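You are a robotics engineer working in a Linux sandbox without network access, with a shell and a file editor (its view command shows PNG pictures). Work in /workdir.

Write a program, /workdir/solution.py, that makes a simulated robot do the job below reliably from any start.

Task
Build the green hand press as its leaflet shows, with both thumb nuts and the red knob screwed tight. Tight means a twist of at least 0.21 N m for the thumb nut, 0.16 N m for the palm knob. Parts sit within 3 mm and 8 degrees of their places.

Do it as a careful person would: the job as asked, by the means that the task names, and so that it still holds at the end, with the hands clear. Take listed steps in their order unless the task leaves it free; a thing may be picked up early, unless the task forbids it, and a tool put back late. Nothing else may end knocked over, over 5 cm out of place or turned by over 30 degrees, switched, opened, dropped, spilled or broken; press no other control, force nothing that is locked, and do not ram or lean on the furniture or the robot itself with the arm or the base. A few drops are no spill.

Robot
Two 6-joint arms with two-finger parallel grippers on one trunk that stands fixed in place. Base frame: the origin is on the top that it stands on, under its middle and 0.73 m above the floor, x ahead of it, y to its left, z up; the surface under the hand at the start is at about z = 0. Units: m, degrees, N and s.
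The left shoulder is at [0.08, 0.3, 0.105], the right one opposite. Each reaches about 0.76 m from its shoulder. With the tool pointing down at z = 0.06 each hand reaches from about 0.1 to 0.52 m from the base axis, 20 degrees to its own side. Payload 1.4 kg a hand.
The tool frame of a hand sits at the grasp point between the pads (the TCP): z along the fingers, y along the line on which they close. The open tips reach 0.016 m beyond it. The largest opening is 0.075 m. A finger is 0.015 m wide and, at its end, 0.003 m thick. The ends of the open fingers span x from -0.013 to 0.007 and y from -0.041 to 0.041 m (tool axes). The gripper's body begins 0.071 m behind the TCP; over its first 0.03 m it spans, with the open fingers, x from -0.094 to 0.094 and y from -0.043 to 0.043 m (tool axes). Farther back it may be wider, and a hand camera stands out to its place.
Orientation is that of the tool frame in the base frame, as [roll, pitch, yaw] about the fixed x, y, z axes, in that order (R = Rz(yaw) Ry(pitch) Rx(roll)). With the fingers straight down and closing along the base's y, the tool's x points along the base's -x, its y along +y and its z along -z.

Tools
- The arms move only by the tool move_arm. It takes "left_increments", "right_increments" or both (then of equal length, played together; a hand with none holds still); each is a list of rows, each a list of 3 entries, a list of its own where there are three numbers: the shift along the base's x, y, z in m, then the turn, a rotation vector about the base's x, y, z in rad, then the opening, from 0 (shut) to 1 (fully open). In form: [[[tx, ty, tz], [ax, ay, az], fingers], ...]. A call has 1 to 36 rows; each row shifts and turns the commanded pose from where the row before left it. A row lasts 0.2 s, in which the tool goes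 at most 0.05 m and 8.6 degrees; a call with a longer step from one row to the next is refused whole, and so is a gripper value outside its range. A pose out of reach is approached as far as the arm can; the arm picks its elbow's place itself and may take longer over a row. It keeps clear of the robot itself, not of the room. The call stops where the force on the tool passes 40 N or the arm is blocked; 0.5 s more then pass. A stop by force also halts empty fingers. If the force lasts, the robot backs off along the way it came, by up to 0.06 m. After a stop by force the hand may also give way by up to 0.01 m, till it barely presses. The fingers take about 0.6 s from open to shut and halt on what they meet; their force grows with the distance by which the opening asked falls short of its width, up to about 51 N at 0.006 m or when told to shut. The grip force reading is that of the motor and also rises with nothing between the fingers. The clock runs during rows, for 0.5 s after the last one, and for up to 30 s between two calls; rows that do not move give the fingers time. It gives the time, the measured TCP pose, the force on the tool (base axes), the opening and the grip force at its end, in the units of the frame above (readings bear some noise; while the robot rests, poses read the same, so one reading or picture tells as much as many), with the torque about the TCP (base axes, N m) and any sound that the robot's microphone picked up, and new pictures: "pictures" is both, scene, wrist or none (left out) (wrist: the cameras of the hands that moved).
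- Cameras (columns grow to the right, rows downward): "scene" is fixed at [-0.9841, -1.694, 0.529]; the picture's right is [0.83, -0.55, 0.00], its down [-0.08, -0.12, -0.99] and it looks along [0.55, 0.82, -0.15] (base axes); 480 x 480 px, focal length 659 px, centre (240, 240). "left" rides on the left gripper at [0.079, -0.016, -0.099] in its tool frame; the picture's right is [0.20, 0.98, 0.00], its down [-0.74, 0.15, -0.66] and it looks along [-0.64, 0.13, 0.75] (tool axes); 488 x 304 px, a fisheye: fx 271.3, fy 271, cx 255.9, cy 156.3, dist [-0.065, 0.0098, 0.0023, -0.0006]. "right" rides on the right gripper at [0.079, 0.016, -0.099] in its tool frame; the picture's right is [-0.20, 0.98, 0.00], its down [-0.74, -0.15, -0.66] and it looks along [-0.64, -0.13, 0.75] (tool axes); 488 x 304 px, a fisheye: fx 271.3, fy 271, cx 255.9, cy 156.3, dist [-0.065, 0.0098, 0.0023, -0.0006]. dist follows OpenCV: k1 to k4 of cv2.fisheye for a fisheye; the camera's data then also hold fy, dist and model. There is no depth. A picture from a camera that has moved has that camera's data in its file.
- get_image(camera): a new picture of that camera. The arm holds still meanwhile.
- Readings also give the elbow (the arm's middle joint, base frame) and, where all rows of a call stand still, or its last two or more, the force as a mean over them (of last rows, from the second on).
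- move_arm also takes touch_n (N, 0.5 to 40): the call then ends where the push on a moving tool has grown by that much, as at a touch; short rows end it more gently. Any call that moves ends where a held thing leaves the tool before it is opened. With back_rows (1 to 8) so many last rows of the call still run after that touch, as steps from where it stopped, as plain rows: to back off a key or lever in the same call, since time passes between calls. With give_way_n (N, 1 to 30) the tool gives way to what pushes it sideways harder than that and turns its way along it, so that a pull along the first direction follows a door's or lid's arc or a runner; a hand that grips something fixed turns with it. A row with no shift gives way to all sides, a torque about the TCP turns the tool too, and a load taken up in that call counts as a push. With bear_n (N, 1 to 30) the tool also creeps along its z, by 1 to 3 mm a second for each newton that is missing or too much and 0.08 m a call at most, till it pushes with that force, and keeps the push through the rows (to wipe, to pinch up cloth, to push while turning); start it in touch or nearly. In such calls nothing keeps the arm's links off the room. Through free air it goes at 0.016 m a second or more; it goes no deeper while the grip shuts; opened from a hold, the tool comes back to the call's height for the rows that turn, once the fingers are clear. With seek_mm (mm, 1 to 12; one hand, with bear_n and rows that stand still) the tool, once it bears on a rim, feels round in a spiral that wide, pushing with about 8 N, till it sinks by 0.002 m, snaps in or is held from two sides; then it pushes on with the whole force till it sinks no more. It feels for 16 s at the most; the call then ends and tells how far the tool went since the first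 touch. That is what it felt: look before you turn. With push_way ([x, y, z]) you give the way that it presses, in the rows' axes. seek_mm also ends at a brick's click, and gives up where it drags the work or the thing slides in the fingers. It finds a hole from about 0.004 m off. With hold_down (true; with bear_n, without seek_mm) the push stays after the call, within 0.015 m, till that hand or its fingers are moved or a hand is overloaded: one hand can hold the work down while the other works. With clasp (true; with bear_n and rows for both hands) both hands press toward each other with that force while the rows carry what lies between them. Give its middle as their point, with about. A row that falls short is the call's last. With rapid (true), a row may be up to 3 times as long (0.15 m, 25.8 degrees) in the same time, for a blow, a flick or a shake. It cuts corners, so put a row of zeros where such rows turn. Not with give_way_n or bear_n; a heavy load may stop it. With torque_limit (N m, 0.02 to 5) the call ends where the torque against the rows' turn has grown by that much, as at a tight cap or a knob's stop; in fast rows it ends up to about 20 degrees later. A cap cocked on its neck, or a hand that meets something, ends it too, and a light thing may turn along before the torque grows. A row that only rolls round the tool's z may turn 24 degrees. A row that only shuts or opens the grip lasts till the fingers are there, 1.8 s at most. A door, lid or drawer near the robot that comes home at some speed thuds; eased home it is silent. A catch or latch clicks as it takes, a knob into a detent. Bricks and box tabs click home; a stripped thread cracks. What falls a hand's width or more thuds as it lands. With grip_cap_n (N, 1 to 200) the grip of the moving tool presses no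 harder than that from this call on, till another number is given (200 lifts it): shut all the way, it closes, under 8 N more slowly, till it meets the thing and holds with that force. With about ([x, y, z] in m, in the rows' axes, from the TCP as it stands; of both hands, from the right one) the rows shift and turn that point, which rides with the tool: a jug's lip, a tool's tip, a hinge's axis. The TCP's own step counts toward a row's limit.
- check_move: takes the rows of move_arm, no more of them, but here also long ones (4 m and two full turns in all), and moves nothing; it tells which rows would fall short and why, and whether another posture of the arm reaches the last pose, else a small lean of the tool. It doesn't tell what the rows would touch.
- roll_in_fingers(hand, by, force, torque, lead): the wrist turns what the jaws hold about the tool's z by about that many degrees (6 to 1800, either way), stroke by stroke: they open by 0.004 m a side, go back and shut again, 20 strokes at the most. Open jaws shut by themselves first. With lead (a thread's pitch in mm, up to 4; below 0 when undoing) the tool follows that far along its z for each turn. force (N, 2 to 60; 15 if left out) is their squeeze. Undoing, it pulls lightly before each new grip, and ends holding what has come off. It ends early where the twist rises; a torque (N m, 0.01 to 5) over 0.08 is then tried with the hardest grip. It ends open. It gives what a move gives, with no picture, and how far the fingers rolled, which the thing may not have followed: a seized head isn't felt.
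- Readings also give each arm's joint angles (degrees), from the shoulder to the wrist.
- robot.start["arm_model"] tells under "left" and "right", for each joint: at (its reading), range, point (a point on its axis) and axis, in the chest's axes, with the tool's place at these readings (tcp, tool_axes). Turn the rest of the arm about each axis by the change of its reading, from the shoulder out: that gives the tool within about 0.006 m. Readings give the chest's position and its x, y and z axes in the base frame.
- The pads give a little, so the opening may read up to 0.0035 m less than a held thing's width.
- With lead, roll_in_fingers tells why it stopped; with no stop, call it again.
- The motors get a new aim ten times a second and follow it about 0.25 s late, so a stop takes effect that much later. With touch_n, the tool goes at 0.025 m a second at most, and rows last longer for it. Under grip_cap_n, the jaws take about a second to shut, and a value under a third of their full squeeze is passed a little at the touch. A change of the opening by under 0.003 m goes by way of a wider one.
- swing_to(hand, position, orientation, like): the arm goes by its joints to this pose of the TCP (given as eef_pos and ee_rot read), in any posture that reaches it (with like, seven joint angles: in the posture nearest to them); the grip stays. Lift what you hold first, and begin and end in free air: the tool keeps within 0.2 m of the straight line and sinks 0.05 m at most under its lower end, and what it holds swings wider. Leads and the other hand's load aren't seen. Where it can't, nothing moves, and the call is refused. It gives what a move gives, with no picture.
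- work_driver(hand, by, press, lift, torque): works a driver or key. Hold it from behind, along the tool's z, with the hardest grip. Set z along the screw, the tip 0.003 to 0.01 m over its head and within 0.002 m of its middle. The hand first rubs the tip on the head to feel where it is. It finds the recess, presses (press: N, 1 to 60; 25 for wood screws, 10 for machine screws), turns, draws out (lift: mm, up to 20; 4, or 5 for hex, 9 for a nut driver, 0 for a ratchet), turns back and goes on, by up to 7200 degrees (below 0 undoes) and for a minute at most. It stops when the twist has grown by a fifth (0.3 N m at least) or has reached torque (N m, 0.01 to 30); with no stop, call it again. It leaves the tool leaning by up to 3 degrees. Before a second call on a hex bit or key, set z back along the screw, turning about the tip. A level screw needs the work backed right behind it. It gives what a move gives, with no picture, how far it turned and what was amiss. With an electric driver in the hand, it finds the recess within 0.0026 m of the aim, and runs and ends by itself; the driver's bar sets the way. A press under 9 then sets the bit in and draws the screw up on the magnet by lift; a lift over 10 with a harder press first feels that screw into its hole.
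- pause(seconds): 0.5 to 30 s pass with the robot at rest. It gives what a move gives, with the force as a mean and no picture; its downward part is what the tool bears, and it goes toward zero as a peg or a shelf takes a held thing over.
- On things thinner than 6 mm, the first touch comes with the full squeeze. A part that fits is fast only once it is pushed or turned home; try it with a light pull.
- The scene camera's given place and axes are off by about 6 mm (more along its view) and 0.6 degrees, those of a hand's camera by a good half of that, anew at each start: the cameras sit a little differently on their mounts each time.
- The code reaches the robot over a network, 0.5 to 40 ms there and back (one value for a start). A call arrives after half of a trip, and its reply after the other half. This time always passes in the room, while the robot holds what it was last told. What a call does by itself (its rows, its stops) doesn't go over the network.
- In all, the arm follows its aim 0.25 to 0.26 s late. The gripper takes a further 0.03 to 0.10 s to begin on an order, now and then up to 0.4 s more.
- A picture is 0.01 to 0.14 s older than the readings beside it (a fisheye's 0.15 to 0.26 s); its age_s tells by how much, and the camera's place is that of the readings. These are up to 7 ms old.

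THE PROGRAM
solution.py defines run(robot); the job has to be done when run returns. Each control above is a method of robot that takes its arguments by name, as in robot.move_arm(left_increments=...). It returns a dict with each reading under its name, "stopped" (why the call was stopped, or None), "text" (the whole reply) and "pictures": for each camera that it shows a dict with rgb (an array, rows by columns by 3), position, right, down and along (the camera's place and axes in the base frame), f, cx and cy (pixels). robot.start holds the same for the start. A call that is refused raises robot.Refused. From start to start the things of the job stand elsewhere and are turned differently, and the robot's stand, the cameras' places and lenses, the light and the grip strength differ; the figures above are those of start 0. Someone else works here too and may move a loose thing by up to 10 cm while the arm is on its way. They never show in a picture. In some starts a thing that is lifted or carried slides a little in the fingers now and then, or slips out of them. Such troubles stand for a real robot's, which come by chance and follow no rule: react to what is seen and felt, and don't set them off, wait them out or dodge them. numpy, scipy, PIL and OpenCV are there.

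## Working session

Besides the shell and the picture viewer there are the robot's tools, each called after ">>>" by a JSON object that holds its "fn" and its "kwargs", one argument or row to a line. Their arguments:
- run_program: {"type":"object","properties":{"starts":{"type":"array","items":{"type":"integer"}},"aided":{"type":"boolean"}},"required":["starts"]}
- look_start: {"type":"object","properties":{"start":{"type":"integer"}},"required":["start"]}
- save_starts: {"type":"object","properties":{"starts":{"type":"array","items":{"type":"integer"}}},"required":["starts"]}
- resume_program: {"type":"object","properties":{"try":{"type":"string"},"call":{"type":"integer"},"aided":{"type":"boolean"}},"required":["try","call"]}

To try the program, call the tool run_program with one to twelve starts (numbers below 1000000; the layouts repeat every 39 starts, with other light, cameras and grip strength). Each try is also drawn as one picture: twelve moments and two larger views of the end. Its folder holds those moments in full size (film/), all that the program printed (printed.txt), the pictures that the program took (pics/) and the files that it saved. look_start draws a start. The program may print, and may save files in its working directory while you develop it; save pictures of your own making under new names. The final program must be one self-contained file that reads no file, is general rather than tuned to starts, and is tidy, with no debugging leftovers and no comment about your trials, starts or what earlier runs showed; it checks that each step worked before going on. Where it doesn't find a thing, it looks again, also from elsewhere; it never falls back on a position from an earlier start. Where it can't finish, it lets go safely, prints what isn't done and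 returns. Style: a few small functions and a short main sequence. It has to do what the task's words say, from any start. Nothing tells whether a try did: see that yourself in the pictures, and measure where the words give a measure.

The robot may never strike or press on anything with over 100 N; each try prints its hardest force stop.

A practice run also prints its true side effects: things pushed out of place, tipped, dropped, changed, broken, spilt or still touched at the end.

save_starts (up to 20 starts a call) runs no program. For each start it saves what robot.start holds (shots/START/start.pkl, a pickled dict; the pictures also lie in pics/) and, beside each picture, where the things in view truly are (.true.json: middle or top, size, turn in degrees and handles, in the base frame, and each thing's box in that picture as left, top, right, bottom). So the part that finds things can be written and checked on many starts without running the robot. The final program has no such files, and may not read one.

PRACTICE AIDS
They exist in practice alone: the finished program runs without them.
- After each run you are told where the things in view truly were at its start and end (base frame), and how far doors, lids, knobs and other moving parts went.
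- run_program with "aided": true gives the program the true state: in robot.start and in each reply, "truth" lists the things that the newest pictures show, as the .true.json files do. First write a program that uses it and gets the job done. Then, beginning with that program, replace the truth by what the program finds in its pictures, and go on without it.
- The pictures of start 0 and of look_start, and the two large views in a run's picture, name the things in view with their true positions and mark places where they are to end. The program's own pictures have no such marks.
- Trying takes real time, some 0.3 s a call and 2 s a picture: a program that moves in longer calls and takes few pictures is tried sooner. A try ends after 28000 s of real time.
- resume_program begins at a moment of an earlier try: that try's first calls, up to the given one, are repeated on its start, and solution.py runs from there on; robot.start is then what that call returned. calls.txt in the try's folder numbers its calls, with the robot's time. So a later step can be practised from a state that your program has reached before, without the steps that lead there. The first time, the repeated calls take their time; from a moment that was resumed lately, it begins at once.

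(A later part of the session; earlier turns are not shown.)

```bash
cd /workdir; cat src/10_geom.py src/20_kin.py src/30_view.py
```

```text
"""Builds the hand press with the left hand, guided by its camera.

Lengths are in mm and angles in rad; poses are 4 x 4 matrices.
"""
from contextlib import suppress
from copy import copy
from dataclasses import dataclass
from functools import cached_property
from itertools import product

import cv2
import numpy as np
from numpy.linalg import inv, norm
from scipy.ndimage import distance_transform_edt, map_coordinates
from scipy.optimize import least_squares
from scipy.spatial.transform import Rotation

DEG = np.pi / 180
DICE = np.random.default_rng(0)


class Trouble(Exception):
    """A step did not work."""


# ---------------------------------------------------------------- poses and solids

def frame(R=np.eye(3), p=(0, 0, 0)):
    M = np.zeros(np.broadcast_shapes(np.shape(R)[:-2], np.shape(p)[:-1]) + (4, 4))
    M[..., :3, :3], M[..., :3, 3], M[..., 3, 3] = R, p, 1
    return M


def turn(w):
    return Rotation.from_rotvec(np.reshape(w, (-1, 3))).as_matrix().reshape(np.shape(w)[:-1] + (3, 3))


def turn_of(M):
    return Rotation.from_matrix(M[..., :3, :3].reshape(-1, 3, 3)).as_rotvec().reshape(M.shape[:-2] + (3,))


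def twist(x):
    return frame(turn(x[..., 3:]), x[..., :3])


def untwist(M):
    return np.concatenate([M[..., :3, 3], turn_of(M)], -1)


def at(x=0, y=0, z=0, yaw=0):
    return frame(turn([0, 0, yaw]), (x, y, z))


def apply(M, points):
    return points @ np.swapaxes(M[..., :3, :3], -1, -2) + M[..., None, :3, 3]


def unit(v):
    return v / (norm(v, axis=-1, keepdims=True) + 1e-12)


def nearest_turn(pose, like, freely):
    """The pose, turned about its upright axis in a way that doesn't matter, as near as can be to another."""
    x, y, _ = pose[:3, :3].T @ like[:3, 0]
    return pose @ at(yaw=np.arctan2(y, x) if freely else np.pi * (x < 0))


def pointing(yaw, pitch=0, roll=0):
    """Tool axes: fingers down, camera looking along yaw, tips swung that way by pitch."""
    return Rotation.from_euler('ZYX', [yaw, -pitch, roll]).as_matrix() @ np.diag([-1., 1, -1])


class Solid:
    """A convex body lofted through rings of corners, lowest first; one ring alone is a rim."""

    def __init__(self, rings, tint=(0, 0, 0)):
        V = np.array(rings, float)
        W = np.roll(V, -1, 1)
        up = np.broadcast_to([0, 0, 1.], V[:1].shape)
        side = unit(np.cross(W[1:] - V[:-1], V[1:] - W[:-1]))
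        faces = np.concatenate([-up if len(V) > 1 else up, side, up])

        def join(*arrays):
            return np.concatenate([a.reshape(-1, 3) for a in arrays])
        self.tint, self.rim, self.corners = tint, len(V) == 1, join(V)
        self.starts, self.ends = join(V, V[:-1]), join(W, V[1:])
        self.beside = join(faces[:-1], np.roll(side, 1, 1)), join(faces[1:], side)
        self.sharp = ((self.beside[0] * self.beside[1]).sum(1) < 0.6) | self.rim
        self.normals = join(side, -up[:, 0], up[:, 0])
        self.offsets = (self.normals * join(V[:-1], V[0, 0], V[-1, 0])).sum(1)

    def moved(self, M):
        other, R = copy(self), M[:3, :3]
        other.corners, other.starts, other.ends = (apply(M, p) for p in (self.corners, self.starts, self.ends))
        other.normals, *other.beside = (n @ R.T for n in (self.normals, *self.beside))
        other.offsets = self.offsets + other.normals @ M[:3, 3]
        return other

    def hides(self, points, eye, margin):
        if self.rim:
            return np.zeros(len(points), bool)
        f = points @ self.normals.T - self.offsets - margin
        g = eye @ self.normals.T - self.offsets - margin
        with np.errstate(all='ignore'):
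            t = f / (f - g)
        enters = np.where(f > 0, np.where(g > 0, 2, t), 0).max(1)
        leaves = np.where((g > 0) & (f <= 0), t, 1).min(1)
        return enters < leaves


def rod(x, y, profile, tint=(0, 0, 0), sides=24):
    """profile: (height, radius) pairs."""
    a = np.arange(sides) * 2 * np.pi / sides
    return Solid([np.c_[x + r * np.cos(a), y + r * np.sin(a), z + 0 * a] for z, r in profile], tint)


def box(a, b, profile, tint=(0, 0, 0)):
    """Half sizes a and b; profile: (height, inset) pairs."""
    return Solid([[(i * (a - c), j * (b - c), z) for i, j in ((1, 1), (-1, 1), (-1, -1), (1, -1))]
                  for z, c in profile], tint)


def slab(x0, x1, y0, y1, z0, z1):
    return Solid([[(x1, y1, z), (x0, y1, z), (x0, y0, z), (x1, y0, z)] for z in (z0, z1)])


def distance(bodies, points, far=120):
    """How far each point is from the nearest of the (solids, pose) bodies, up to far."""
    flat = points.reshape(-1, 3)
    nearest = np.full(len(flat), float(far))
    for solids, pose in bodies:
        corners = apply(pose, np.concatenate([s.corners for s in solids]))
        near = ((flat > corners.min(0) - far) & (flat < corners.max(0) + far)).all(1)
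        local = apply(inv(pose), flat[near])
        for s in solids:
            if not s.rim and near.any():
                nearest[near] = np.minimum(nearest[near], (s.normals @ local.T - s.offsets[:, None]).max(0))
    return nearest.reshape(points.shape[:-1])


# ---------------------------------------------------------------- the arm's geometry

GIVE = np.array([0, 1, 0.5, 1.9, 4.2, 0]) * DEG / 300   # how far each joint sags, for each mm of the hand's lever
PRELOAD = np.array([0, 1.5, 0.2, 0, 0, 0]) * DEG        # the share of that which the readings allow for
HAND_MIDDLE = np.array([[-35, 0, -120]])


class Chain:
    """Kinematics of one arm; joint angles may come in batches."""

    def __init__(self, start, side):
        model = start['arm_model'][side]
        live = [i for i, axis in enumerate(model['axis']) if any(axis)]
        chest = frame(np.transpose(start['chest axes']), np.multiply(start['chest position'], 1000))
        self.points = apply(chest, np.array(model['point'])[live] * 1000)
        axes = unit(np.array(model['axis'])[live])
        sense = np.sign(axes.sum(1))                    # the two arms count some joints in opposite ways
        self.axes = axes * sense[:, None] @ chest[:3, :3].T
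        self.live, self.scale, self.give = live, sense * DEG, 0
        self.home = self.posture(model['at'])
        self.low, self.high = np.sort([self.posture(ends) for ends in np.transpose(model['range'])], axis=0)
        self.home_tool = chest @ frame(np.transpose(model['tool_axes']), np.multiply(model['tcp'], 1000))

    def posture(self, degrees):
        return (np.array(degrees)[self.live] - [0, 0, 0, 0, 90, 0]) * self.scale

    def corrected(self, offsets, shift):
        """The chain of an arm whose joints are off by offsets, and whose tool at home is off by shift."""
        true = copy(self)
        true.home, true.give = self.home + PRELOAD - offsets, GIVE
        shift = shift + (self.home_tool - true.tool(self.home))[:3, 3]
        true.points, true.home_tool = self.points + shift, at(*shift) @ self.home_tool
        return true

    def links(self, q):
        """Joint points, joint axes and the tool's pose."""
        M, points, axes = np.eye(4), [], []
        for k, (p, a) in enumerate(zip(self.points, self.axes)):
            R = turn(a * (q[..., k, None] - self.home[k]))
            M = M @ frame(R, p - R @ p)
            points.append(M[..., :3, :3] @ p + M[..., :3, 3])
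            axes.append(M[..., :3, :3] @ a)
        points, axes, tool = np.stack(points, -2), np.stack(axes, -2), M @ self.home_tool
        sag = axes * (self.give * np.cross(apply(tool, HAND_MIDDLE) - points, axes)[..., 2])[..., None]
        drop = np.cross(sag, tool[..., None, :3, 3] - points).sum(-2)
        return points, axes, frame(turn(sag.sum(-2)) @ tool[..., :3, :3], tool[..., :3, 3] + drop)

    def tool(self, q):
        return self.links(q)[2]

    def guess(self, goal):
        """A posture from which solve converges."""
        x, y = np.moveaxis(goal[..., :2, 3] - self.points[0, :2], -1, 0)
        q = np.broadcast_to(self.home, x.shape + (6,)).copy()
        q[..., 0] = np.arctan2(y, x)
        heading = np.arctan2(-goal[..., 0, 1], goal[..., 1, 1])
        q[..., 5] = (heading - q[..., 0] + np.pi) % (2 * np.pi) - np.pi
        return q

    def solve(self, goal, q, low, high, tip=np.zeros(3)):
        """Joint angles for a tool pose, and the angle and length by which they miss it.

        At a joint's limit the tool leans, and the tip (in tool axes) keeps its place.
        """
        for _ in range(12):
            q = np.clip(q, low, high)
            points, axes, tool = self.links(q)
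            here = tool[..., :3, :3] @ tip + tool[..., :3, 3]
            miss = np.concatenate([goal[..., :3, :3] @ tip + goal[..., :3, 3] - here,
                                   20 * turn_of(goal @ inv(tool))], -1)
            J = np.concatenate([np.cross(axes, here[..., None, :] - points), 20 * axes], -1)
            step = np.linalg.solve(J @ np.swapaxes(J, -1, -2) + 0.1 * np.eye(6), J @ miss[..., None])[..., 0]
            J = J * ~(((q >= high) & (step > 0)) | ((q <= low) & (step < 0)))[..., None]
            step = np.linalg.solve(J @ np.swapaxes(J, -1, -2) + 0.1 * np.eye(6), J @ miss[..., None])[..., 0]
            q = q + step / np.maximum(1, abs(step).max(-1, keepdims=True) / 0.4)
        return np.clip(q, low, high), norm(miss[..., 3:], axis=-1) / 20, norm(miss[..., :3], axis=-1)


def hand_balls(gap, side):
    """Balls (x, y, z, radius) that cover the hand, in tool axes."""
    finger = [(14.3, 1.7, (5.5, 0.5, -5)), (5, 3, (4, -4, -12)), (-6, 4, (3, -5, -13, -21)), (-18, 5.5, (2, -9, -20, -31)),
              (-32, 8.5, (-1, -14, -27, -40)), (-53, 12, (-4, -24, -44, -64, -80))]
    balls = [(x, s * (gap / 2 + r), z, r) for z, r, xs in finger for x in xs for s in (1, -1)]
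    balls += [(x, y, -76, 16) for x in (-6, -30, -54, -78) for y in (-30, -10, 10, 30)]
    balls += [(-44, 0, z, 31) for z in (-110, -145, -180)]
    y = -16 if side == 'left' else 16
    balls += [(-15 + 100 * t, y * t, -115 + 10 * t, 8) for t in (.15, .3, .45, .6, .75)] + [(85, y, -105, 18)]
    return np.array(balls, float)


def arm_balls(points, axes):
    """Centres and radii of balls that cover the upper arm, the forearm and the wrist."""
    t = np.linspace(0, 1, 6)[:, None]
    shoulder, elbow, wrist, cross = (points[..., k, None, :] for k in (1, 2, 3, 4))
    along = unit(wrist - elbow)
    corner = elbow + 14 * along + 58 * np.cross(along, axes[..., 2, None, :])
    centres = [shoulder + t[2:] * (elbow - shoulder), corner + t * (wrist - corner), cross + 18 * axes[..., 4, None, :]]
    return np.concatenate(centres, -2), np.array([38, 38, 48, 77, 54, 44, 36, 36, 36, 44, 44.])


# ---------------------------------------------------------------- pictures and model fitting

FINGER = [(-42, -55, 2.4, 18.8), (-11.5, -29.5, 0.6, 7.2), (16, -5.4, -0.3, 2.3)]   # z, back edge, inner and outer face


def fingers(gap, sections=FINGER):
    def ring(side, z, back, inner, outer):
        y0, y1 = sorted((side * (gap / 2 + inner), side * (gap / 2 + outer)))
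        return [(7.3, y1, z), (back, y1, z), (back, y0, z), (7.3, y0, z)]
    return [Solid([ring(side, *c) for c in sections], (-.4, -.4, -.4)) for side in (1, -1)]


def palm(gap):
    return fingers(gap, [(-66, -75, 2.8, 25), FINGER[0]]) + [slab(-94, 9, -50, 50, -90, -57)]


class Lens:
    def __init__(self, picture):
        self.focal, self.centre = np.array([picture['f'], picture['fy']]), np.array([picture['cx'], picture['cy']])
        self.bend, self.size = np.array(picture['dist'], float), np.array(picture['rgb'].shape[1::-1])

    def project(self, points):
        r = np.hypot(points[..., 0], points[..., 1])
        t = np.minimum(np.arctan2(r, points[..., 2]), 1.5)
        scale = t * np.polyval(np.r_[self.bend[::-1], 1], t * t) / np.maximum(r, 1e-9)
        return self.centre + self.focal * scale[..., None] * points[..., :2]

    def shows(self, pixels, border=4):
        return ((pixels > border) & (pixels < self.size - 1 - border)).all(-1)


def camera_pose(picture):
    axes = Rotation.from_matrix(np.transpose([picture['right'], picture['down'], picture['along']]))
    return frame(axes.as_matrix(), np.multiply(picture['position'], 1000))


class View:
    """One picture of a hand camera, with the joint readings that go with it."""

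    def __init__(self, arm, picture):
        self.arm, self.lens, self.rgb, self.gap = arm, Lens(picture), picture['rgb'], arm.gap
        self.image = cv2.GaussianBlur(self.rgb.astype(np.float32), (0, 0), 0.6)
        self.q = arm.posture_for(camera_pose(picture) @ inv(arm.given_mount))
        self.fitted = [part.body for part in arm.room.built[1:]]

    @property
    def tool(self):
        return self.arm.chain.tool(self.q)

    @property
    def pose(self):
        return self.tool @ self.arm.mount

    @property
    def hand(self):
        return fingers(self.gap, FINGER[::2]) + palm(self.gap), self.tool

    def pixels(self, points):
        return self.lens.project(apply(inv(self.pose), points))

    def mask(self, bodies):
        """The pixels that the bodies cover."""
        mask = np.zeros(self.rgb.shape[:2], np.uint8)
        for solids, pose in bodies:
            for s in solids:
                along = np.linspace(s.starts, s.ends, 5).reshape(-1, 3)
                cv2.fillConvexPoly(mask, cv2.convexHull(np.int32(self.pixels(apply(pose, along)))), 1)
        return mask

    @cached_property
    def colours(self):
        """A mask for each colour, told by how its hue differs from the table's; and one of usable pixels."""
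        logs = np.log(cv2.GaussianBlur(self.image, (0, 0), 0.7) + 4)
        red, warm = np.moveaxis(-np.diff(logs) - self.arm.table_hue, -1, 0)
        yellow = warm - 1.35 * red
        usable = cv2.dilate(self.mask([self.hand] + self.fitted) | (self.image.max(2) < 3), np.ones((9, 9), np.uint8)) == 0
        wood = np.float32((yellow > -0.14) & (yellow < 0.07) & (abs(warm) < 0.15) & usable)
        light = logs[..., 1] - (cv2.blur(logs[..., 1] * wood, (61, 61)) + 1e-3 * np.median(logs[..., 1])) / (
            cv2.blur(wood, (61, 61)) + 1e-3)
        grey = (abs(yellow) < 0.15) & (warm > -0.45) & (warm < -0.15)
        coils = cv2.morphologyEx(np.uint8((warm < -0.38) & (yellow < 0.2)), cv2.MORPH_CLOSE, np.ones((5, 5), np.uint8)) > 0
        return dict(usable=usable, table=(wood > 0) & ~coils & (light > -0.6) & (light < 0.4), blue=coils,
                    yellow=(abs(red) < 0.26) & (yellow > np.where(light > 0.5, 0.12, 0.35)),
                    green=(red < -0.3) & (yellow > 0.3), red=(red > 0.35) & (warm < 0.12),
                    steel=grey & (light > -0.1), black=grey & (light < -0.1))

    @cached_property
    def plain(self):
        """The image with the springs filled in, so that only their outlines are left."""
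        wide, narrow = (cv2.getStructuringElement(cv2.MORPH_ELLIPSE, (size, size)) for size in (17, 5))
        inside = cv2.erode(cv2.morphologyEx(np.uint8(self.colours['blue']), cv2.MORPH_CLOSE, wide), narrow)
        blue = np.float32(self.colours['blue'])[..., None]
        paint = cv2.blur(self.image * blue, (19, 19)) / (cv2.blur(blue, (19, 19))[..., None] + 1e-6)
        share = cv2.GaussianBlur(np.float32(inside), (0, 0), 0.8)[..., None]
        return self.image + share * (paint - self.image)


def visible_edges(lens, solids, M, covers):
    """Points on the edges that a camera sees of solids at M (camera axes), about one to three pixels."""
    eye, found = inv(M)[:3, 3], []
    for s in solids:
        facing = [((eye - s.starts) * n).sum(1) > 0 for n in s.beside]
        rim = facing[0] != facing[1]
        k = np.nonzero(rim | (facing[0] & s.sharp))[0]
        length = norm(lens.project(apply(M, s.starts[k])) - lens.project(apply(M, s.ends[k])), axis=1) / 3
        count = np.maximum(length, 1).astype(int)
        k, n = np.repeat(k, count), np.repeat(count, count)
        share = (np.arange(len(k)) - np.repeat(np.cumsum(count) - count, count) + 0.5) / n
        way = s.ends[k] - s.starts[k]
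        found.append((s.starts[k] + way * share[:, None], unit(way), s.beside[0][k] + s.beside[1][k],
                      rim[k, None] * np.array(s.tint), np.minimum(np.repeat(length, count) / n, 1)))
    edges = [np.concatenate(column) for column in zip(*found)]
    seen = lens.shows(lens.project(apply(M, edges[0])))
    for others, N, margin in [(solids, M, -0.15)] + covers:
        points, eye = apply(inv(N) @ M, edges[0]), inv(N)[:3, 3]
        for s in others:
            seen &= ~s.hides(points, eye, margin)
    return [column[seen] for column in edges]


def match_edges(view, edges, M, reach):
    """Finds each edge point in the picture, within reach pixels: its pixel, its normal and a weight."""
    points, ways, outward, tints, weights = edges
    here, ahead, outside = (view.lens.project(apply(M, points + d)) for d in (0, 0.1 * ways, 0.1 * outward))
    along = unit(ahead - here)
    across = np.c_[-along[:, 1], along[:, 0]]
    across *= np.where(((outside - here) * across).sum(1) < 0, -1, 1)[:, None]
    steps = np.arange(-reach - 1.5, reach + 1.51, 0.5)
    lines = here[:, None] + across[:, None] * steps[:, None]
    profile = sum(cv2.remap(view.plain, np.float32(lines + a * along[:, None]), None, cv2.INTER_CUBIC,
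                            borderMode=cv2.BORDER_REPLICATE) for a in (-1, 0, 1)) / 3
    slope, steps = norm(profile[:, 2:] - profile[:, :-2], axis=2), steps[2:-2]
    before, middle, after = slope[:, :-2], slope[:, 1:-1], slope[:, 2:]
    hue = (np.log(np.maximum(profile, 0) + 8) * tints[:, None]).sum(2)
    leaves_hue = np.clip((hue[:, :-4] - hue[:, 4:]) / 0.1, 0.15, 1)
    score = ((middle >= before) & (middle >= after)) * leaves_hue * np.sqrt(middle) * np.exp(-0.85 * (steps / reach) ** 2)
    best = np.arange(len(points)), score.argmax(1)
    before, middle, after = before[best], middle[best], after[best]
    shift = steps[best[1]] + 0.25 * (before - after) / np.minimum(before - 2 * middle + after, -1e-6)
    return here + across * shift[:, None], across, (score[best] > 0) * np.clip((middle - 2) / 10, 0, 1) * weights


@dataclass
class Fit:
    view: View
    M: np.ndarray           # the body in camera axes
    firmness: np.ndarray    # how firmly the edges fix each of the six ways it can move
    quality: float          # the share of its visible edges that lie on edges of the picture
    size: float             # how many edge points were visible

    @property
    def pose(self):
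        return self.view.pose @ self.M


def fit(view, solids, pose, spread, covers=(), tries=3):
    """Lays the solids' edges on the picture, starting from a pose known to within spread (own axes)."""
    camera = inv(view.pose)
    covers = [(others, camera @ N, 1.5) for others, N in covers]
    expected, prior, rng = camera @ pose, np.diag(1 / np.square(spread)), np.random.default_rng(0)

    def settle(M, reaches):
        for reach in reaches:
            edges = visible_edges(view.lens, solids, M, covers)
            if len(edges[0]) < 10:
                return Fit(view, expected, np.zeros((6, 6)), 0, 0)
            points, (targets, across, weights) = edges[0], match_edges(view, edges, M, reach)
            for _ in range(4):
                here = view.lens.project(apply(M, points))
                miss = ((here - targets) * across).sum(1)
                g = ((view.lens.project(apply(M, points + 0.01 * np.eye(3)[:, None])) - here) * across).sum(2).T / 0.01
                J, w = np.c_[g, np.cross(points, g)], weights / (1 + (5 * miss / reach) ** 2) ** 1.5
                H = J.T @ (J * w[:, None])
                M = M @ twist(-np.linalg.solve(H + prior, J.T @ (w * miss) + prior @ untwist(inv(expected) @ M)))
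        return Fit(view, M, H, (weights * (abs(miss) < 0.7)).sum() / edges[4].sum(), edges[4].sum())

    best = settle(expected, (8, 6, 4, 3, 2, 2))
    for k in range(tries):
        jolt = rng.normal(size=6) * np.minimum(spread, [2, 2, 2, .015, .015, .015])
        other = settle(best.M @ twist(jolt), (5, 3, 2, 2)) if k else settle(expected, (3, 2, 2, 2))
        best = max(best, other, key=lambda f: f.quality)
    return best


def fit_fingers(view):
    def attempt(pose, tries=0):
        return fit(view, fingers(view.gap), pose, [4, 4, 4, .01, .01, .01], [(palm(view.gap), pose)], tries)
    starts = [view.tool @ at(*shift) for shift in product((-3.5, 3.5), repeat=3)]
    return attempt(max(map(attempt, starts), key=lambda f: f.quality).pose, tries=4)
```

```bash
cd /workdir; cat src/40_parts.py src/45_room.py
```

```text
# ---------------------------------------------------------------- the kit

TINTS = dict(green=(-1, 1, 0), yellow=(0, 1, -1), blue=(-1, 0, 1), red=(1, -1, 0), black=(-1, 0, .5), steel=(0, 0, 0))


@dataclass(eq=False)
class Kind:
    """A sort of part. Its origin is the middle of its underside, and its length runs along x."""
    name: str
    colour: str
    level: float        # the height at which its outline shows from above
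    width: float        # across the fingers
    pinch: float        # the height at which the fingertips hold it
    solids: list
    round: bool = False

    def __post_init__(self):
        self.solids[0].tint = TINTS[self.colour]
        self.points = np.concatenate([np.linspace(s.starts, s.ends, 1 if len(s.corners) > 16 else 9).reshape(-1, 3)[::3]
                                      for s in self.solids if not s.rim])
        self.hover = self.points[:, 2].max() - self.pinch + 38      # how far over its grip the hand stops to look


def rims(z, *holes):
    return [rod(x, 0, [(z, r)]) for x, r in holes]


BASE = Kind('base', 'green', 17, 0, 0,
            [box(79.6, 39.5, [(0, 1.7), (1.7, 0), (16.7, 0), (18.4, 1.7)])]
            + [rod(x, y, [(18.4, 5.3), (20.85, 5.3)], (1, -1, 0), 6) for x in (-68, 68) for y in (-30.1, 30.1)]
            + [rod(x, 0, [(18.4, 3), (23, 3), (29, 1.8)]) for x in (-25, 25)]
            + [rod(x, 0, [(18.4, 7), (94.6, 7), (96, 5.6)]) for x in (-55, 55)]
            + [rod(x, 0, [(96, 3.85), (119.6, 3.85), (121, 2.45)]) for x in (-55, 55)])
DIE = Kind('die', 'yellow', 14, 36, 10.5, [box(33.7, 17.7, [(0.2, 0), (15.8, 0)])] + rims(16, (-25, 3.4), (25, 3.4)))
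SPRING = Kind('spring', 'blue', 25, 19, 35, [rod(0, 0, [(0.8, 9.15), (49.2, 9.15)])], True)
SPRING.solids[0].sharp[:] = False       # only its outline is fitted
LYING = frame(turn([0, np.pi / 2, 0]), (-25, 0, 9.3))
FALLEN = Kind('spring', 'blue', 10, 19, 8, [SPRING.solids[0].moved(LYING)])
RAM = Kind('ram', 'steel', 24, 12, 34,
           [box(69.75, 15.75, [(10.2, 0), (23.8, 0)]), box(24, 14, [(0, 0), (10, 0)]), rod(0, 0, [(24, 6), (76.5, 6), (77.5, 5)]),
            rod(0, 0, [(77.5, 3.87), (88, 3.87), (89, 2.9)])] + rims(24, (-55, 7.35), (55, 7.35)))
COLLAR = Kind('collar', 'yellow', 10, 24, 8, [rod(0, 0, [(0.2, 11.8), (11.8, 11.8)])] + rims(12, (0, 7.6)), True)
BRIDGE = Kind('bridge', 'green', 11, 28, 8, [box(69.75, 13.75, [(0.2, 0), (11.8, 0)])] + rims(12, (-55, 4.5), (0, 6.75), (55, 4.5)))
NUT = Kind('thumb nut', 'black', 10, 28, 8.5, [rod(0, 0, [(3, 13.45), (13.8, 13.45)])] + rims(14, (0, 4.3)), True)
KNOB = Kind('knob', 'red', 20, 39, 9,
            [rod(0, 0, [(12, 19.25), (24, 19.25), (27, 16), (29, 8)]), rod(0, 0, [(0, 12), (12, 12)])], True)


@dataclass(eq=False)
class Step:
    kind: Kind
    x: float            # its place along the base
    z: float            # the height of its underside when it is home
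    gates: tuple        # the heights of its underside at which it can catch on a pin's end or shoulder
    twist: float = 0    # N m, for a part that is screwed on


LEAFLET = [Step(DIE, 0, 18.4, (29,)),
           Step(SPRING, -55, 18.4, (121, 96)), Step(SPRING, 55, 18.4, (121, 96)),
           Step(RAM, 0, 58, (111, 86)),
           Step(COLLAR, -55, 82, (121, 96)), Step(COLLAR, 55, 82, (121, 96)),
           Step(BRIDGE, 0, 96, (147, 135.5, 121)),
           Step(NUT, -55, 108, (121,), 0.21), Step(NUT, 55, 108, (121,), 0.21),
           Step(KNOB, 0, 136, (147,), 0.16)]


@dataclass(eq=False)
class Part:
    kind: Kind
    pose: np.ndarray

    @property
    def body(self):
        return self.kind.solids, self.pose


# ---------------------------------------------------------------- finding things on the table

TABLE = np.array([(-20, -320), (740, 900)])     # the corners of the region that is searched
CELL = 2.5


def grid(corners, z, cell=CELL):
    x, y = np.meshgrid(*(np.arange(a, b, cell) for a, b in np.transpose(corners)), indexing='ij')
    return np.stack([x, y, z + 0 * x], -1)


def from_above(views, points, *colours):
    """For each colour, the share of the views that show it at each point; and how well the point is seen."""
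    counts = 0
    for view in views:
        masks, pixels = view.colours, np.float32(view.pixels(points))
        layers = np.float32(np.stack([masks[c] & masks['usable'] for c in ('usable',) + colours], -1))
        sharpness = (300 / norm(points - view.pose[:3, 3], axis=-1, keepdims=True)) ** 3
        counts = counts + cv2.remap(layers, pixels, None, cv2.INTER_LINEAR) * sharpness
    return *np.moveaxis(counts[..., 1:] / (counts[..., :1] + 1e-6), -1, 0), counts[..., 0]


def stencils(kind, pose, eye):
    """The cells that the part's body covers as seen from the eye, and a band round them."""
    def cells(solid):
        rays = apply(pose, solid.corners) - eye
        return (eye + rays * (kind.level - eye[2]) / rays[:, 2:])[:, 1::-1] / CELL

    def draw(solid, value):
        cv2.fillConvexPoly(body, cv2.convexHull(np.int32((cells(solid) + size) * 16)), value, shift=4)
    size = int(abs(cells(kind.solids[0])).max()) + 6
    body = np.zeros((2 * size + 1, 2 * size + 1), np.uint8)
    draw(kind.solids[0], 1)
    away = cv2.distanceTransform(1 - body, cv2.DIST_L2, 5) * CELL
    core, band = cv2.distanceTransform(body, cv2.DIST_L2, 5) > 1, (away > 3) & (away < 11)
    for solid in kind.solids:
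        if solid.rim:
            draw(solid, 0)
    core = core & (body > 0)
    return np.float32(core / core.sum()), np.float32(band / band.sum())


def candidates(kind, views, corners=TABLE, least=0.5, others=(), backdrop=0):
    """Places clear of the others where something has the kind's colour and outline: (score, pose), best first.

    Bare table round it counts in full, any other backdrop as given.
    """
    points = grid(corners, kind.level)
    own, bare, seen = from_above(views, points, kind.colour, 'table')
    if kind is SPRING and len(views) > 1:      # it stands tall, so its colour must show at its foot and its top too
        own = np.min([own] + [from_above(views, grid(corners, z), kind.colour)[0] for z in (8, 42)], axis=0)
    evidence = np.float32([2 * own - 1, np.maximum(bare, backdrop) - own]) * (seen > 0.02)
    eye = views[0].pose[:3, 3] - [*np.mean(corners, 0), 0] if len(views) == 1 else np.array([0, 0, 1e6])

    def score(yaw):
        inside, outside = (cv2.filter2D(e, -1, stencil, borderType=cv2.BORDER_CONSTANT).clip(0)
                           for e, stencil in zip(evidence, stencils(kind, at(yaw=yaw), eye)))
        return np.sqrt(inside * outside)
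    yaws = [0] if kind.round else np.arange(0, 180, 5) * DEG
    scores = np.array([score(yaw) for yaw in yaws])
    best, found = scores.max(0), []
    while best.max() > least:
        i, j = np.unravel_index(best.argmax(), best.shape)
        found.append((best[i, j], at(*points[i, j, :2], 0, yaws[scores[:, i, j].argmax()])))
        best[distance([(kind.solids[:1], found[-1][1])], points) < 15] = 0
    core = kind.points * [0.5, 0.5, 0] + [0, 0, 11]
    return [(score, pose) for score, pose in found if distance(others, apply(pose, core)).min() > 1]


def table_hue(view):
    """The logarithms of red over green and green over blue, for the table that fills the top of the view."""
    hues = -np.diff(np.log(view.image[:120] + 4)).reshape(-1, 2)
    return np.median(hues[(hues > 0.12).all(1)], axis=0)


# ---------------------------------------------------------------- calibration

def calibrate(arm, finger_fits, base_fits, first, doubt):
    """Sets the arm's joint offsets and its camera's mount so that the fits agree.

    Returns the base's pose, which was first taken to be as given, to within doubt.
    """
    def scales(fits, jitter):
        spreads = [inv(f.firmness + 1e-3 * np.eye(6)) + np.diag(np.square(jitter)) for f in fits]
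        return inv(np.linalg.cholesky(spreads)), inv([f.M for f in fits])

    hand_scales, hands = scales(finger_fits, [.2, .2, .2, .003, .003, .003])
    base_scales, bases = scales(base_fits, [.8, .8, .8, .004, .004, .004])
    postures = np.array([f.view.q for f in base_fits])
    spread = np.r_[np.array([.5, .4, .4, 3, 3, 3]) * DEG, [2] * 3, [3.5] * 3, [0.5 * DEG] * 3, doubt, doubt, doubt / 200]

    def unpack(x):
        offsets, shift, mount, (dx, dy, yaw) = np.split(x * spread, [6, 9, 15])
        base = at(*first[:2, 3] + [dx, dy], 0, np.arctan2(first[1, 0], first[0, 0]) + yaw)
        return arm.as_read.corrected(offsets, shift), arm.given_mount @ twist(mount), base

    def misses(x):
        chain, mount, base = unpack(x)
        return np.r_[x, (hand_scales @ untwist(hands @ inv(mount))[..., None]).ravel(),
                     (base_scales @ untwist(bases @ inv(chain.tool(postures) @ mount) @ base)[..., None]).ravel()]

    x = least_squares(misses, 0 * spread, loss='soft_l1').x
    arm.chain, arm.mount, base = unpack(least_squares(misses, x, loss='cauchy', f_scale=2).x)
    return base


# ---------------------------------------------------------------- the space round the robot

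class Room:
    """The parts that have been found, and what else stands on the table."""
    CELL = 5
    STAND = [rod(0, 0, [(0, 42), (700, 42)], sides=12)] + [slab(22, 97, y - 127, y + 127, 0, 65) for y in (-300, 300)]

    def __init__(self):
        self.arms, self.built, self.loose = [], [], []
        self.floor = 120    # the hands stay over this height till the parts are known
        self.cells = grid(TABLE, 0, self.CELL)
        x, y = self.cells[..., 0], self.cells[..., 1]
        self.bare = np.zeros(x.shape, bool)
        self.keep_off((x < 440) & (y > -100) & (y < 430))

    def keep_off(self, free):
        """Takes whatever is not free table for an obstacle: the side wall, leaning leaflets, or things that stand about."""
        x, y = self.cells[..., 0], self.cells[..., 1]
        self.wall = np.quantile(np.where(free, y, 0).max(1)[(x[:, 0] > 100) & (x[:, 0] < 420)], 0.7) + self.CELL / 2
        free = np.uint8(free | (x < 150) | (y > self.wall - 15))
        self.free = free = cv2.morphologyEx(free, cv2.MORPH_CLOSE, np.ones((3, 3), np.uint8)) > 0
        depth = x - np.maximum.accumulate(np.where(free, x, 0), axis=0)
        table_behind = np.logical_or.accumulate(free[::-1], axis=0)[::-1]
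        heights = np.where(free, -1, np.where(table_behind, 70, np.minimum(20 + 1.4 * depth, 280)))
        self.field = np.float32(distance_transform_edt(np.arange(0, 380, self.CELL) > heights[..., None]) * self.CELL)

    def chart(self, views):
        for view in views:
            table = cv2.morphologyEx(np.uint8(view.colours['table']), cv2.MORPH_OPEN, np.ones((5, 5), np.uint8))
            self.bare |= (cv2.remap(table, np.float32(view.pixels(self.cells)), None, cv2.INTER_NEAREST) > 0) & (
                norm(self.cells - view.pose[:3, 3], axis=-1) < 600)
        for part in self.built[:1] + self.loose:
            self.bare |= distance([part.body], self.cells + [0, 0, part.kind.level]) < 14
        self.keep_off(self.bare)

    def bodies(self, without=None):
        return [part.body for part in self.built + self.loose if part is not without] + [(self.STAND, np.eye(4))]

    def press(self):
        """The flat-sided parts of the press as solids in the base's axes, and the round ones as bodies."""
        into_base = inv(self.built[0].pose)
        return ([s.moved(into_base @ p.pose) for p in self.built if not p.kind.round for s in p.kind.solids],
                [p.body for p in self.built if p.kind.round])

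    def distance(self, points, arm, without=None):
        """How far each point is from anything but the table, this arm and the given part."""
        bodies = self.bodies(without) + [(other.outline(), np.eye(4)) for other in self.arms if other is not arm]
        index = np.moveaxis(points - self.cells[0, 0], -1, 0) / self.CELL
        return np.min([distance(bodies, points), self.wall - points[..., 1],
                       map_coordinates(self.field, index, order=1, mode='nearest') - self.CELL], axis=0)
```

```bash
cd /workdir; cat src/50_arm.py src/60_plan.py src/70_look.py
```

```text
# ---------------------------------------------------------------- moving an arm

TUCKED = np.array([0, -30, 105, 70, 0, 0]) * DEG     # high over the table
SPARE_TRAVEL = np.array([3, 3, 6, 0.4, 5, 2]) * DEG  # kept from the joints' limits
SLACK = np.array([.13, .25, .25, .35, .45, .55]) * DEG   # how far friction lets each joint stand from its aim
SHAKE = SLACK * np.linspace(1.4, 0.35, 8)[:, None] * (2 * [(1, -1, 1, 1, 1, 1), (1, 1, -1, -1, 1, 1),
                                                           (-1, 1, -1, -1, -1, -1), (-1, -1, 1, 1, -1, -1)])
PINCH = np.array([-1, 0, 10.])                       # between the fingertips, in tool axes
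SPARE = 6                                            # how far each open finger stands from a part


def joint_line(a, b):
    return np.linspace(a, b, int(abs(b - a).max() / (1.5 * DEG)) + 2)


class Arm:
    """One arm. Postures are joint angles as read; poses are true ones, once the arm is calibrated."""

    def __init__(self, robot, side, room):
        self.robot, self.side, self.room = robot, side, room
        self.chain = self.as_read = Chain(robot.start, side)
        self.limits = self.chain.low + SPARE_TRAVEL, self.chain.high - SPARE_TRAVEL
        self.aim = self.note(robot.start)      # where the tool, as read, would rest if nothing held it back
        self.mount = self.given_mount = inv(self.aim) @ camera_pose(robot.start['pictures'][side])
        self.opening, self.load = 75., None
        self.view = View(self, robot.start['pictures'][side])
        self.table_hue = table_hue(self.view)
        room.arms.append(self)

    @property
    def tool(self):
        return self.chain.tool(self.q)

    def posture_for(self, pose):
        return self.as_read.solve(pose, self.q, self.chain.low - 0.1, self.chain.high + 0.1)[0]

    def note(self, reply):
        """Takes in a reply; returns the tool's pose as read."""
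        axes = Rotation.from_euler('xyz', reply[self.side + '_ee_rot'], degrees=True).as_matrix()
        pose = frame(axes, np.multiply(reply[self.side + '_eef_pos'], 1000))
        self.q = self.chain.posture(reply[self.side + '_joint angles'])
        self.q = self.posture_for(pose)         # the pose is read more finely than the joints
        self.gap, self.torque = reply[self.side + '_finger_gap'] * 1000, reply[self.side + '_wrist_torque']
        return pose

    def look(self):
        self.note(self.robot.pause(seconds=0.5))
        self.view = View(self, self.robot.get_image(camera=self.side)['pictures'][self.side])
        return self.view

    def solve(self, goal, q=None, tip=PINCH):
        q = self.chain.guess(goal) if q is None else np.broadcast_to(q, goal.shape[:-2] + (6,))
        return self.chain.solve(goal, q, *self.limits, tip)

    def outline(self):
        """Boxes round the hand and the limbs, for the other arm to keep clear of."""
        points, axes, tool = self.chain.links(self.q)
        hand = hand_balls(self.gap, self.side)
        limbs, radii = arm_balls(points, axes)
        groups = (apply(tool, hand[:, :3]), hand[:, 3:]), (limbs[:4], radii[:4, None]), (limbs[4:], radii[4:, None])
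        return [slab(*np.c_[(c - r).min(0), (c + r).max(0)].ravel()) for c, r in groups]

    def clearance(self, q, gap=None, without=None, floor=None):
        """The least room round the arm in posture q. Without a floor, the load is left out and the fingers may touch down."""
        points, axes, tool = self.chain.links(q)
        hand = hand_balls(self.opening if gap is None else gap, self.side)
        if self.load and floor is not None:
            load = apply(self.load.pose, self.load.kind.points)
            hand = np.r_[hand, np.c_[load, np.ones(len(load))]]
        centres, (limbs, radii) = apply(tool, hand[:, :3]), arm_balls(points, axes)
        room = self.room.distance(np.concatenate([centres, limbs], -2), self, without) - np.r_[hand[:, 3], radii]
        offset, upper = centres - points[..., 1:2, :], points[..., 2:3, :] - points[..., 1:2, :]
        share = (offset * upper).sum(-1, keepdims=True).clip(0) / (upper * upper).sum(-1, keepdims=True)
        own = norm(offset - share * upper, axis=-1) - hand[:, 3] - np.where(hand[:, 0] > 10, 52, 66)
        low = centres[..., 2] - hand[:, 3] - (-15 * (hand[:, 2] > -30) if floor is None else floor)
        return np.min([room.min(-1), own.min(-1), low.min(-1)], axis=0)

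    def follow(self, path, stride=35, **options):
        """Moves along a path of postures; returns why it stopped early, or None."""
        poses = self.chain.tool(path)
        steps = np.maximum(norm(np.diff(poses[:, :3, 3], axis=0), axis=1),
                           340 * norm(turn_of(poses[1:] @ inv(poses[:-1])), axis=1))
        way = np.r_[0, np.cumsum(steps + 1e-6)]
        marks = np.r_[np.linspace(0, way[-1], int(way[-1] / stride) + 2)[1:], way[-1]]
        path = np.transpose([np.interp(marks, way, joint) for joint in path.T])
        for i in range(0, len(path), 33):
            stop = self.send(self.as_read.tool(path[i:i + 33]), **options)
            if stop:
                return stop

    def send(self, aims, **options):
        rows, longest = [], 3 if options.get('rapid') else 1
        for aim in aims:
            shift, spin = (aim - self.aim)[:3, 3], turn_of(aim @ inv(self.aim))
            count = int(max(norm(shift) / 48, norm(spin) / (8.4 * DEG)) / longest) + 1
            rows += [[(shift / 1000 / count).tolist(), (spin / count).tolist(), self.opening / 75]] * count
            self.aim = aim
        reply = self.robot.move_arm(**{self.side + '_increments': rows}, pictures='none', **options)
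        reached = self.note(reply)
        stop = reply['stopped'] or next((key for key in reply if 'out of reach' in key), None)
        if stop:
            self.aim = reached
        if self.load and self.gap < self.load.kind.width - 5:
            kind, self.load = self.load.kind, None
            self.open_for(kind)
            raise Trouble(f'the {kind.name} slipped out of the fingers')
        return stop

    def straight(self, goal, tip=PINCH, **options):
        """Moves the tool along a line."""
        here, t = self.tool, np.linspace(0, 1, 25)[:, None]
        axes = turn(t * turn_of(goal @ inv(here))) @ here[:3, :3]
        tips = (1 - t) * apply(here, tip[None]) + t * apply(goal, tip[None])
        return self.follow(self.solve(frame(axes, tips - axes @ tip), self.q, tip)[0], **options)

    def grip(self, opening, **options):
        self.opening = opening
        self.send([self.aim] * 2, **options)

    def open_for(self, kind):
        self.grip(kind.width + 2 * SPARE)

    def settle(self, goal, tip=PINCH, within=0.7):
        """Shakes the joints loose just over the goal and comes down on it, till their give is made up for."""
        path = self.solve(np.array([at(z=z) @ goal for z in [5] * 9 + [3, 1.5, 0, 0]]), self.q, tip)[0]
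        wanted = apply(self.chain.tool(path[-1]), tip[None])
        path[:8] += SHAKE
        stop = norm((goal - self.tool)[:3, 3]) > 8 and self.straight(at(z=5) @ goal, tip, stride=8)
        for _ in range(4):
            stop = stop or self.send(self.as_read.tool(path.clip(self.chain.low, self.chain.high)))
            off = (apply(self.tool, tip[None]) - wanted)[0] * [1, 1, 0.4]
            if stop or norm(off) < within:
                return stop
            self.aim = self.as_read.tool(self.q + (path[-1] - self.q) * (0.1 if norm(off) > 2 else 0.4))

    def route(self, goal, widening):
        """Postures that lead to the goal through free air. The room asked for widens away from tight ends."""
        ends = np.array([self.q, goal])
        tight = self.clearance(ends, floor=self.room.floor) - 1.5

        def free(a, b):
            path = joint_line(a, b)
            need = (tight + widening * abs(path[:, None] - ends).max(-1) / DEG).min(1).clip(max=18)
            return (self.clearance(path, floor=self.room.floor) > need).all()

        def exits(q):
            tucked = TUCKED + [q[0], 0, 0, 0, 0, q[5]]
            ways = [q + u * (tucked - q + DICE.normal(0, 15 * DEG, 6) * (k % 2))
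                    for k, u in enumerate(np.linspace(0.05, 1, 24))]
            return [q] + [w for w in np.clip(ways, *self.limits) if free(q, w)]

        if free(*ends):
            return ends
        routes = [(self.q, a, b, goal) for a, b in product(exits(self.q), exits(goal))]
        routes.sort(key=lambda r: norm(np.diff(r, axis=0) * [1, 1, 1, .6, .5, .3], axis=1).sum())
        return next((r for r in routes[::max(1, len(routes) // 80)] if free(r[1], r[2])), None)

    def climb(self, q):
        """Postures that lead straight up from q, as far as there is room, till the hand is over all loose things."""
        tool = self.chain.tool(q)
        lowest = apply(tool @ self.load.pose, self.load.kind.points)[:, 2].min() if self.load else tool[2, 3] - 16
        path = self.solve(np.array([at(z=z) @ tool for z in np.arange(0, max(105 - lowest, 1), 10)]), q)[0]
        room = self.clearance(path, floor=0)
        return path[:1 + np.cumprod(room[1:] > min(room[0], 10) - 1.5).sum()]

    def pass_along(self, path):
        stop = abs(path[-1] - path[0]).max() > 1e-6 and self.follow(path)
        if stop:
            raise Trouble(f'the arm was stopped on its way: {stop}')

    def travel(self, goal):
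        self.pass_along(self.climb(self.q))
        route = next((r for r in (self.route(goal, w) for w in (0.7, 0.2, 0)) if r is not None), None)
        if route is None:
            raise Trouble('there is no free way for the arm')
        for a, b in zip(route, route[1:]):
            self.pass_along(joint_line(a, b))

# ---------------------------------------------------------------- choosing how to hold things

def holds(kind):
    """Poses of the tool on a part, in the part's axes, and how much each is disliked."""
    yaws = np.arange(0, 180, 15) if kind is RAM else [0]
    shifts = {DIE: (-16, -8, 0, 8, 16), BRIDGE: (-20, 0, 20), FALLEN: [16]}.get(kind, [0])
    poses, dislike = [], []
    for yaw, pitch, shift in product(yaws, np.arange(-35, 56, 5), shifts):
        axes = pointing(yaw * DEG, pitch * DEG)
        lowest = (([(7.3, 0, 16), (-5.4, 0, 16), (-29.5, 0, -11.5)] - PINCH) @ axes[2]).min()
        pinch = shift, 0, max(kind.pinch, 24 * (kind is RAM) + 1.8 - lowest)
        poses.append(frame(axes, pinch - axes @ PINCH))
        dislike.append(0.1 * abs(pitch) + 0.1 * max(-pitch, 0) + 0.15 * abs(shift))
    return np.array(poses), np.array(dislike)


def turned(pose, freely):
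    """The poses that differ from this one by a turn about its upright axis that doesn't matter."""
    return np.array([pose @ at(yaw=yaw * DEG) for yaw in range(0, 360, 10 if freely else 180)])


def rate(arm, kind, poses, grips, rise, without=None):
    """The room to spare for each grip on a part at each pose and on the way up from there; and the postures up there."""
    goals = poses @ grips[:, None]
    q, lean, miss = arm.solve(goals)
    within = (lean < 3 * DEG) & (miss < 1)
    spare = np.full(within.shape, -50.)
    spare[within] = 12 - 3 * lean[within] / DEG - 0.3 * (abs(q[within, 5]) / DEG - 95).clip(0)
    for height in np.linspace(0, rise, 4) if within.any() else ():
        q[within], lean, miss = arm.solve(at(z=height) @ goals[within], q[within])
        room = arm.clearance(q[within], kind.width + 2 * SPARE, without)
        spare[within] = np.min([spare[within], room, 12 - lean / DEG - 3 * miss], axis=0)
    return spare, q


def rise_of(step):
    """How far above its home a part is first held."""
    return max(step.gates[0], 111) + 12 - step.z


def seat_of(step, base):
    return base @ at(step.x, 0, step.z)


def rate_seat(arm, step, grips):
    seats = turned(seat_of(step, arm.room.built[0].pose) @ at(z=4), step.kind.round)
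    return rate(arm, step.kind, seats, grips, rise_of(step) - 4)


def free_spot(arm, part):
    """The place that is farthest from other things, within easy reach of this arm and of the one that builds."""
    points = arm.room.cells[::3, ::3] + [0, 0, 12]
    strain = np.max([abs(norm((points - a.chain.points[0])[..., :2], axis=-1) - 330) for a in (arm, arm.room.arms[0])], 0)
    room = arm.room.distance(points, arm, part) - 0.1 * strain - (strain - 90).clip(0) - 1e3 * (points[..., 0] < 170)
    return at(*points[np.unravel_index(room.argmax(), room.shape)][:2])


def choose_grip(arm, part, step=None):
    """The best grip on the part: its merit, the grip, the posture above it, and whether it also serves for the step.

    In a tight place the hand may lean sideways; the part then tips a little as the fingers shut.
    """
    kind, (grips, dislike) = part.kind, holds(part.kind)
    poses, direct = turned(part.pose, kind.round), False
    leans = np.repeat([0] if kind is RAM else [0, -10, 10], len(poses))
    tips = frame(turn(np.outer(leans, [DEG, 0, 0])), np.outer(abs(leans), [0, 0, 0.15]) + [0, 0, kind.pinch])
    poses = np.resize(poses, tips.shape) @ tips @ at(z=-kind.pinch)
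    here, postures = rate(arm, kind, poses, grips, kind.hover, part)
    if step and kind is step.kind:
        there = rate_seat(arm, step, grips)[0].max(1) - 4 * kind.round * (dislike - 2).clip(0)
        direct = np.minimum(here - 0.3 * abs(leans), there[:, None]).max() > min(there.max() - 1.5, 3)
    if not direct:
        spots = turned(free_spot(arm, part), True) @ (inv(LYING) if kind is FALLEN else np.eye(4))
        there = rate(arm, kind, spots, grips, kind.hover, part)[0].max(1)
    merit = np.minimum(here, there[:, None]) + 0.1 * (here + there[:, None]) - 0.7 * dislike[:, None] - 0.3 * abs(leans)
    i, j = np.unravel_index((merit - 0.5 * abs(postures[..., 5])).argmax(), merit.shape)
    return min(here[i, j], there[i]), inv(part.pose) @ poses[j] @ grips[i], postures[i, j], direct

# ---------------------------------------------------------------- looking round

KIT_SPREAD = 350    # things farther than this from the base are likely to belong to something else


def in_view(arm, postures, points, border):
    """Which of the points the camera shows from each posture, so many pixels clear of the frame and the hand."""
    view = arm.view
    pixels = view.lens.project(apply(inv(arm.chain.tool(postures) @ arm.mount), points))
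    hand = cv2.dilate(view.mask([(palm(arm.gap) + fingers(arm.gap, FINGER[::2]), view.tool)]), np.ones((2 * border + 1,) * 2))
    return view.lens.shows(pixels, border) & (cv2.remap(hand, np.float32(pixels), None, cv2.INTER_NEAREST) == 0)


def lookout(arm, points, need, swing=(-112, 112), near=260):
    """Takes a picture from where the camera sees most of the points; near is as close as is of use."""
    low, high = np.array([(-80, -28, 45, 30, -60, swing[0]), (80, 55, 118, 84, 60, swing[1])]) * DEG
    q = DICE.uniform(low, high, (2500, 6)).clip(*arm.limits)
    q = q[abs(arm.chain.tool(q)[:, 2, 3] - 260) < 110]
    q = q[arm.clearance(q, floor=110) > 30]
    rays = (arm.chain.tool(q) @ arm.mount)[:, None, :3, 3] - points
    gain = (near / norm(rays, axis=-1).clip(near) * unit(rays)[..., 2]) ** 2 * need
    for best in np.argsort(-(gain * in_view(arm, q, points, 13)).sum(1))[:4] if len(q) else ():
        with suppress(Trouble):
            arm.travel(q[best])
            return arm.look()
    raise Trouble('the camera could not be brought to look')


def scan(arm, views, count):
    """Adds pictures of those parts of the table that the views show least well."""
    room = arm.room
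    edge = distance_transform_edt(~(room.free & (room.cells[..., 1] < room.wall))) * room.CELL
    points = room.cells[::6, ::6][edge[::6, ::6] < 70]
    points = points[(points[:, 0] > 20) & (points[:, 1] > -240)]
    for _ in range(count):
        seen = from_above(views, points[None], 'table')[1][0] if views else 0
        views.append(lookout(arm, points, np.exp(-2.5 * seen) + np.zeros(len(points))))


def wake(arm):
    """Raises the hand and finds its fingers in the camera's picture."""
    raised = frame(pointing(0, 22 * DEG), arm.as_read.home_tool[:3, 3] + [-10, 0, 65])
    arm.travel(arm.solve(raised)[0])
    fits = []
    for opening in (75, 55, 38):
        arm.grip(opening)
        fits.append(fit_fingers(arm.look()))
    arm.grip(0)
    arm.mount = inv(max(fits, key=lambda f: f.quality).M)
    return [f for f in fits if f.quality > 0.5] or fits


def fit_base(view):
    """The base as one picture shows it, if it shows it well."""
    room, solids = view.arm.room, BASE.solids
    if room.built:
        known, solids = room.built[0].pose, room.press()[0]
        poses = [pose for _, pose in candidates(BASE, [view], known[:2, 3] + [[-150], [150]], 0.1)[:1]] + [known]
    else:
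        poses = [pose for _, pose in candidates(BASE, [view], TABLE, 0.45)[:1]]
    fits = [fit(view, solids, nearest_turn(pose, poses[-1], False), [15, 15, 15, .06, .06, .06], [view.hand], 5)
            for pose in poses]
    return sorted((f for f in fits if f.quality > 0.5 and f.size > 130), key=lambda f: f.quality)[-1:]


def get_bearings(arm, views):
    """Finds the base, and calibrates the arm by looking at it from several sides."""
    room, finger_fits, base_fits = arm.room, wake(arm), []
    known = arm is not room.arms[0]
    while not room.built:
        if len(views) > 15:
            raise Trouble('the base was not found')
        scan(arm, views, 1)
        base_fits = fit_base(views[-1])
        room.built = [Part(BASE, f.pose) for f in base_fits]
    base = room.built[0]
    for swing in [(-112, -55), (-30, 30), (55, 112), (-75, -15), (15, 75), (-112, 112), (-112, 112)]:
        views.append(lookout(arm, apply(base.pose, BASE.points[::4]), 1, swing, 220))
        base_fits += fit_base(views[-1])
        if base_fits:
            pose = calibrate(arm, finger_fits, base_fits, base.pose, 0.1 if known else 100)
            base.pose = base.pose if known else pose
        if len(base_fits) == 6:
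            break
    if len(base_fits) < 3:
        raise Trouble('the base could not be measured')


def find_parts(arm, views, steps):
    """Looks over the table till the parts for these steps are found, or all of it has been seen several times."""
    room = arm.room
    for count in (4, 2, 2, 2, 2, 2):
        scan(arm, views, count)
        room.loose = []
        for kind in (RAM, BRIDGE, DIE, KNOB, COLLAR, NUT, SPRING, FALLEN):
            missing = sum(s.kind.name == kind.name for s in steps) - sum(p.kind.name == kind.name for p in room.loose)
            found = [(score - 0.003 * max(norm((pose - room.built[0].pose)[:2, 3]) - KIT_SPREAD, 0), pose)
                     for score, pose in (candidates(kind, views, others=room.bodies()) if missing else ())]
            room.loose += [Part(kind, pose) for score, pose in sorted(found, key=lambda f: -f[0])[:missing] if score > 0.5]
        room.chart(views)
        if len(room.loose) == len(steps):
            break
    room.floor = 15
```

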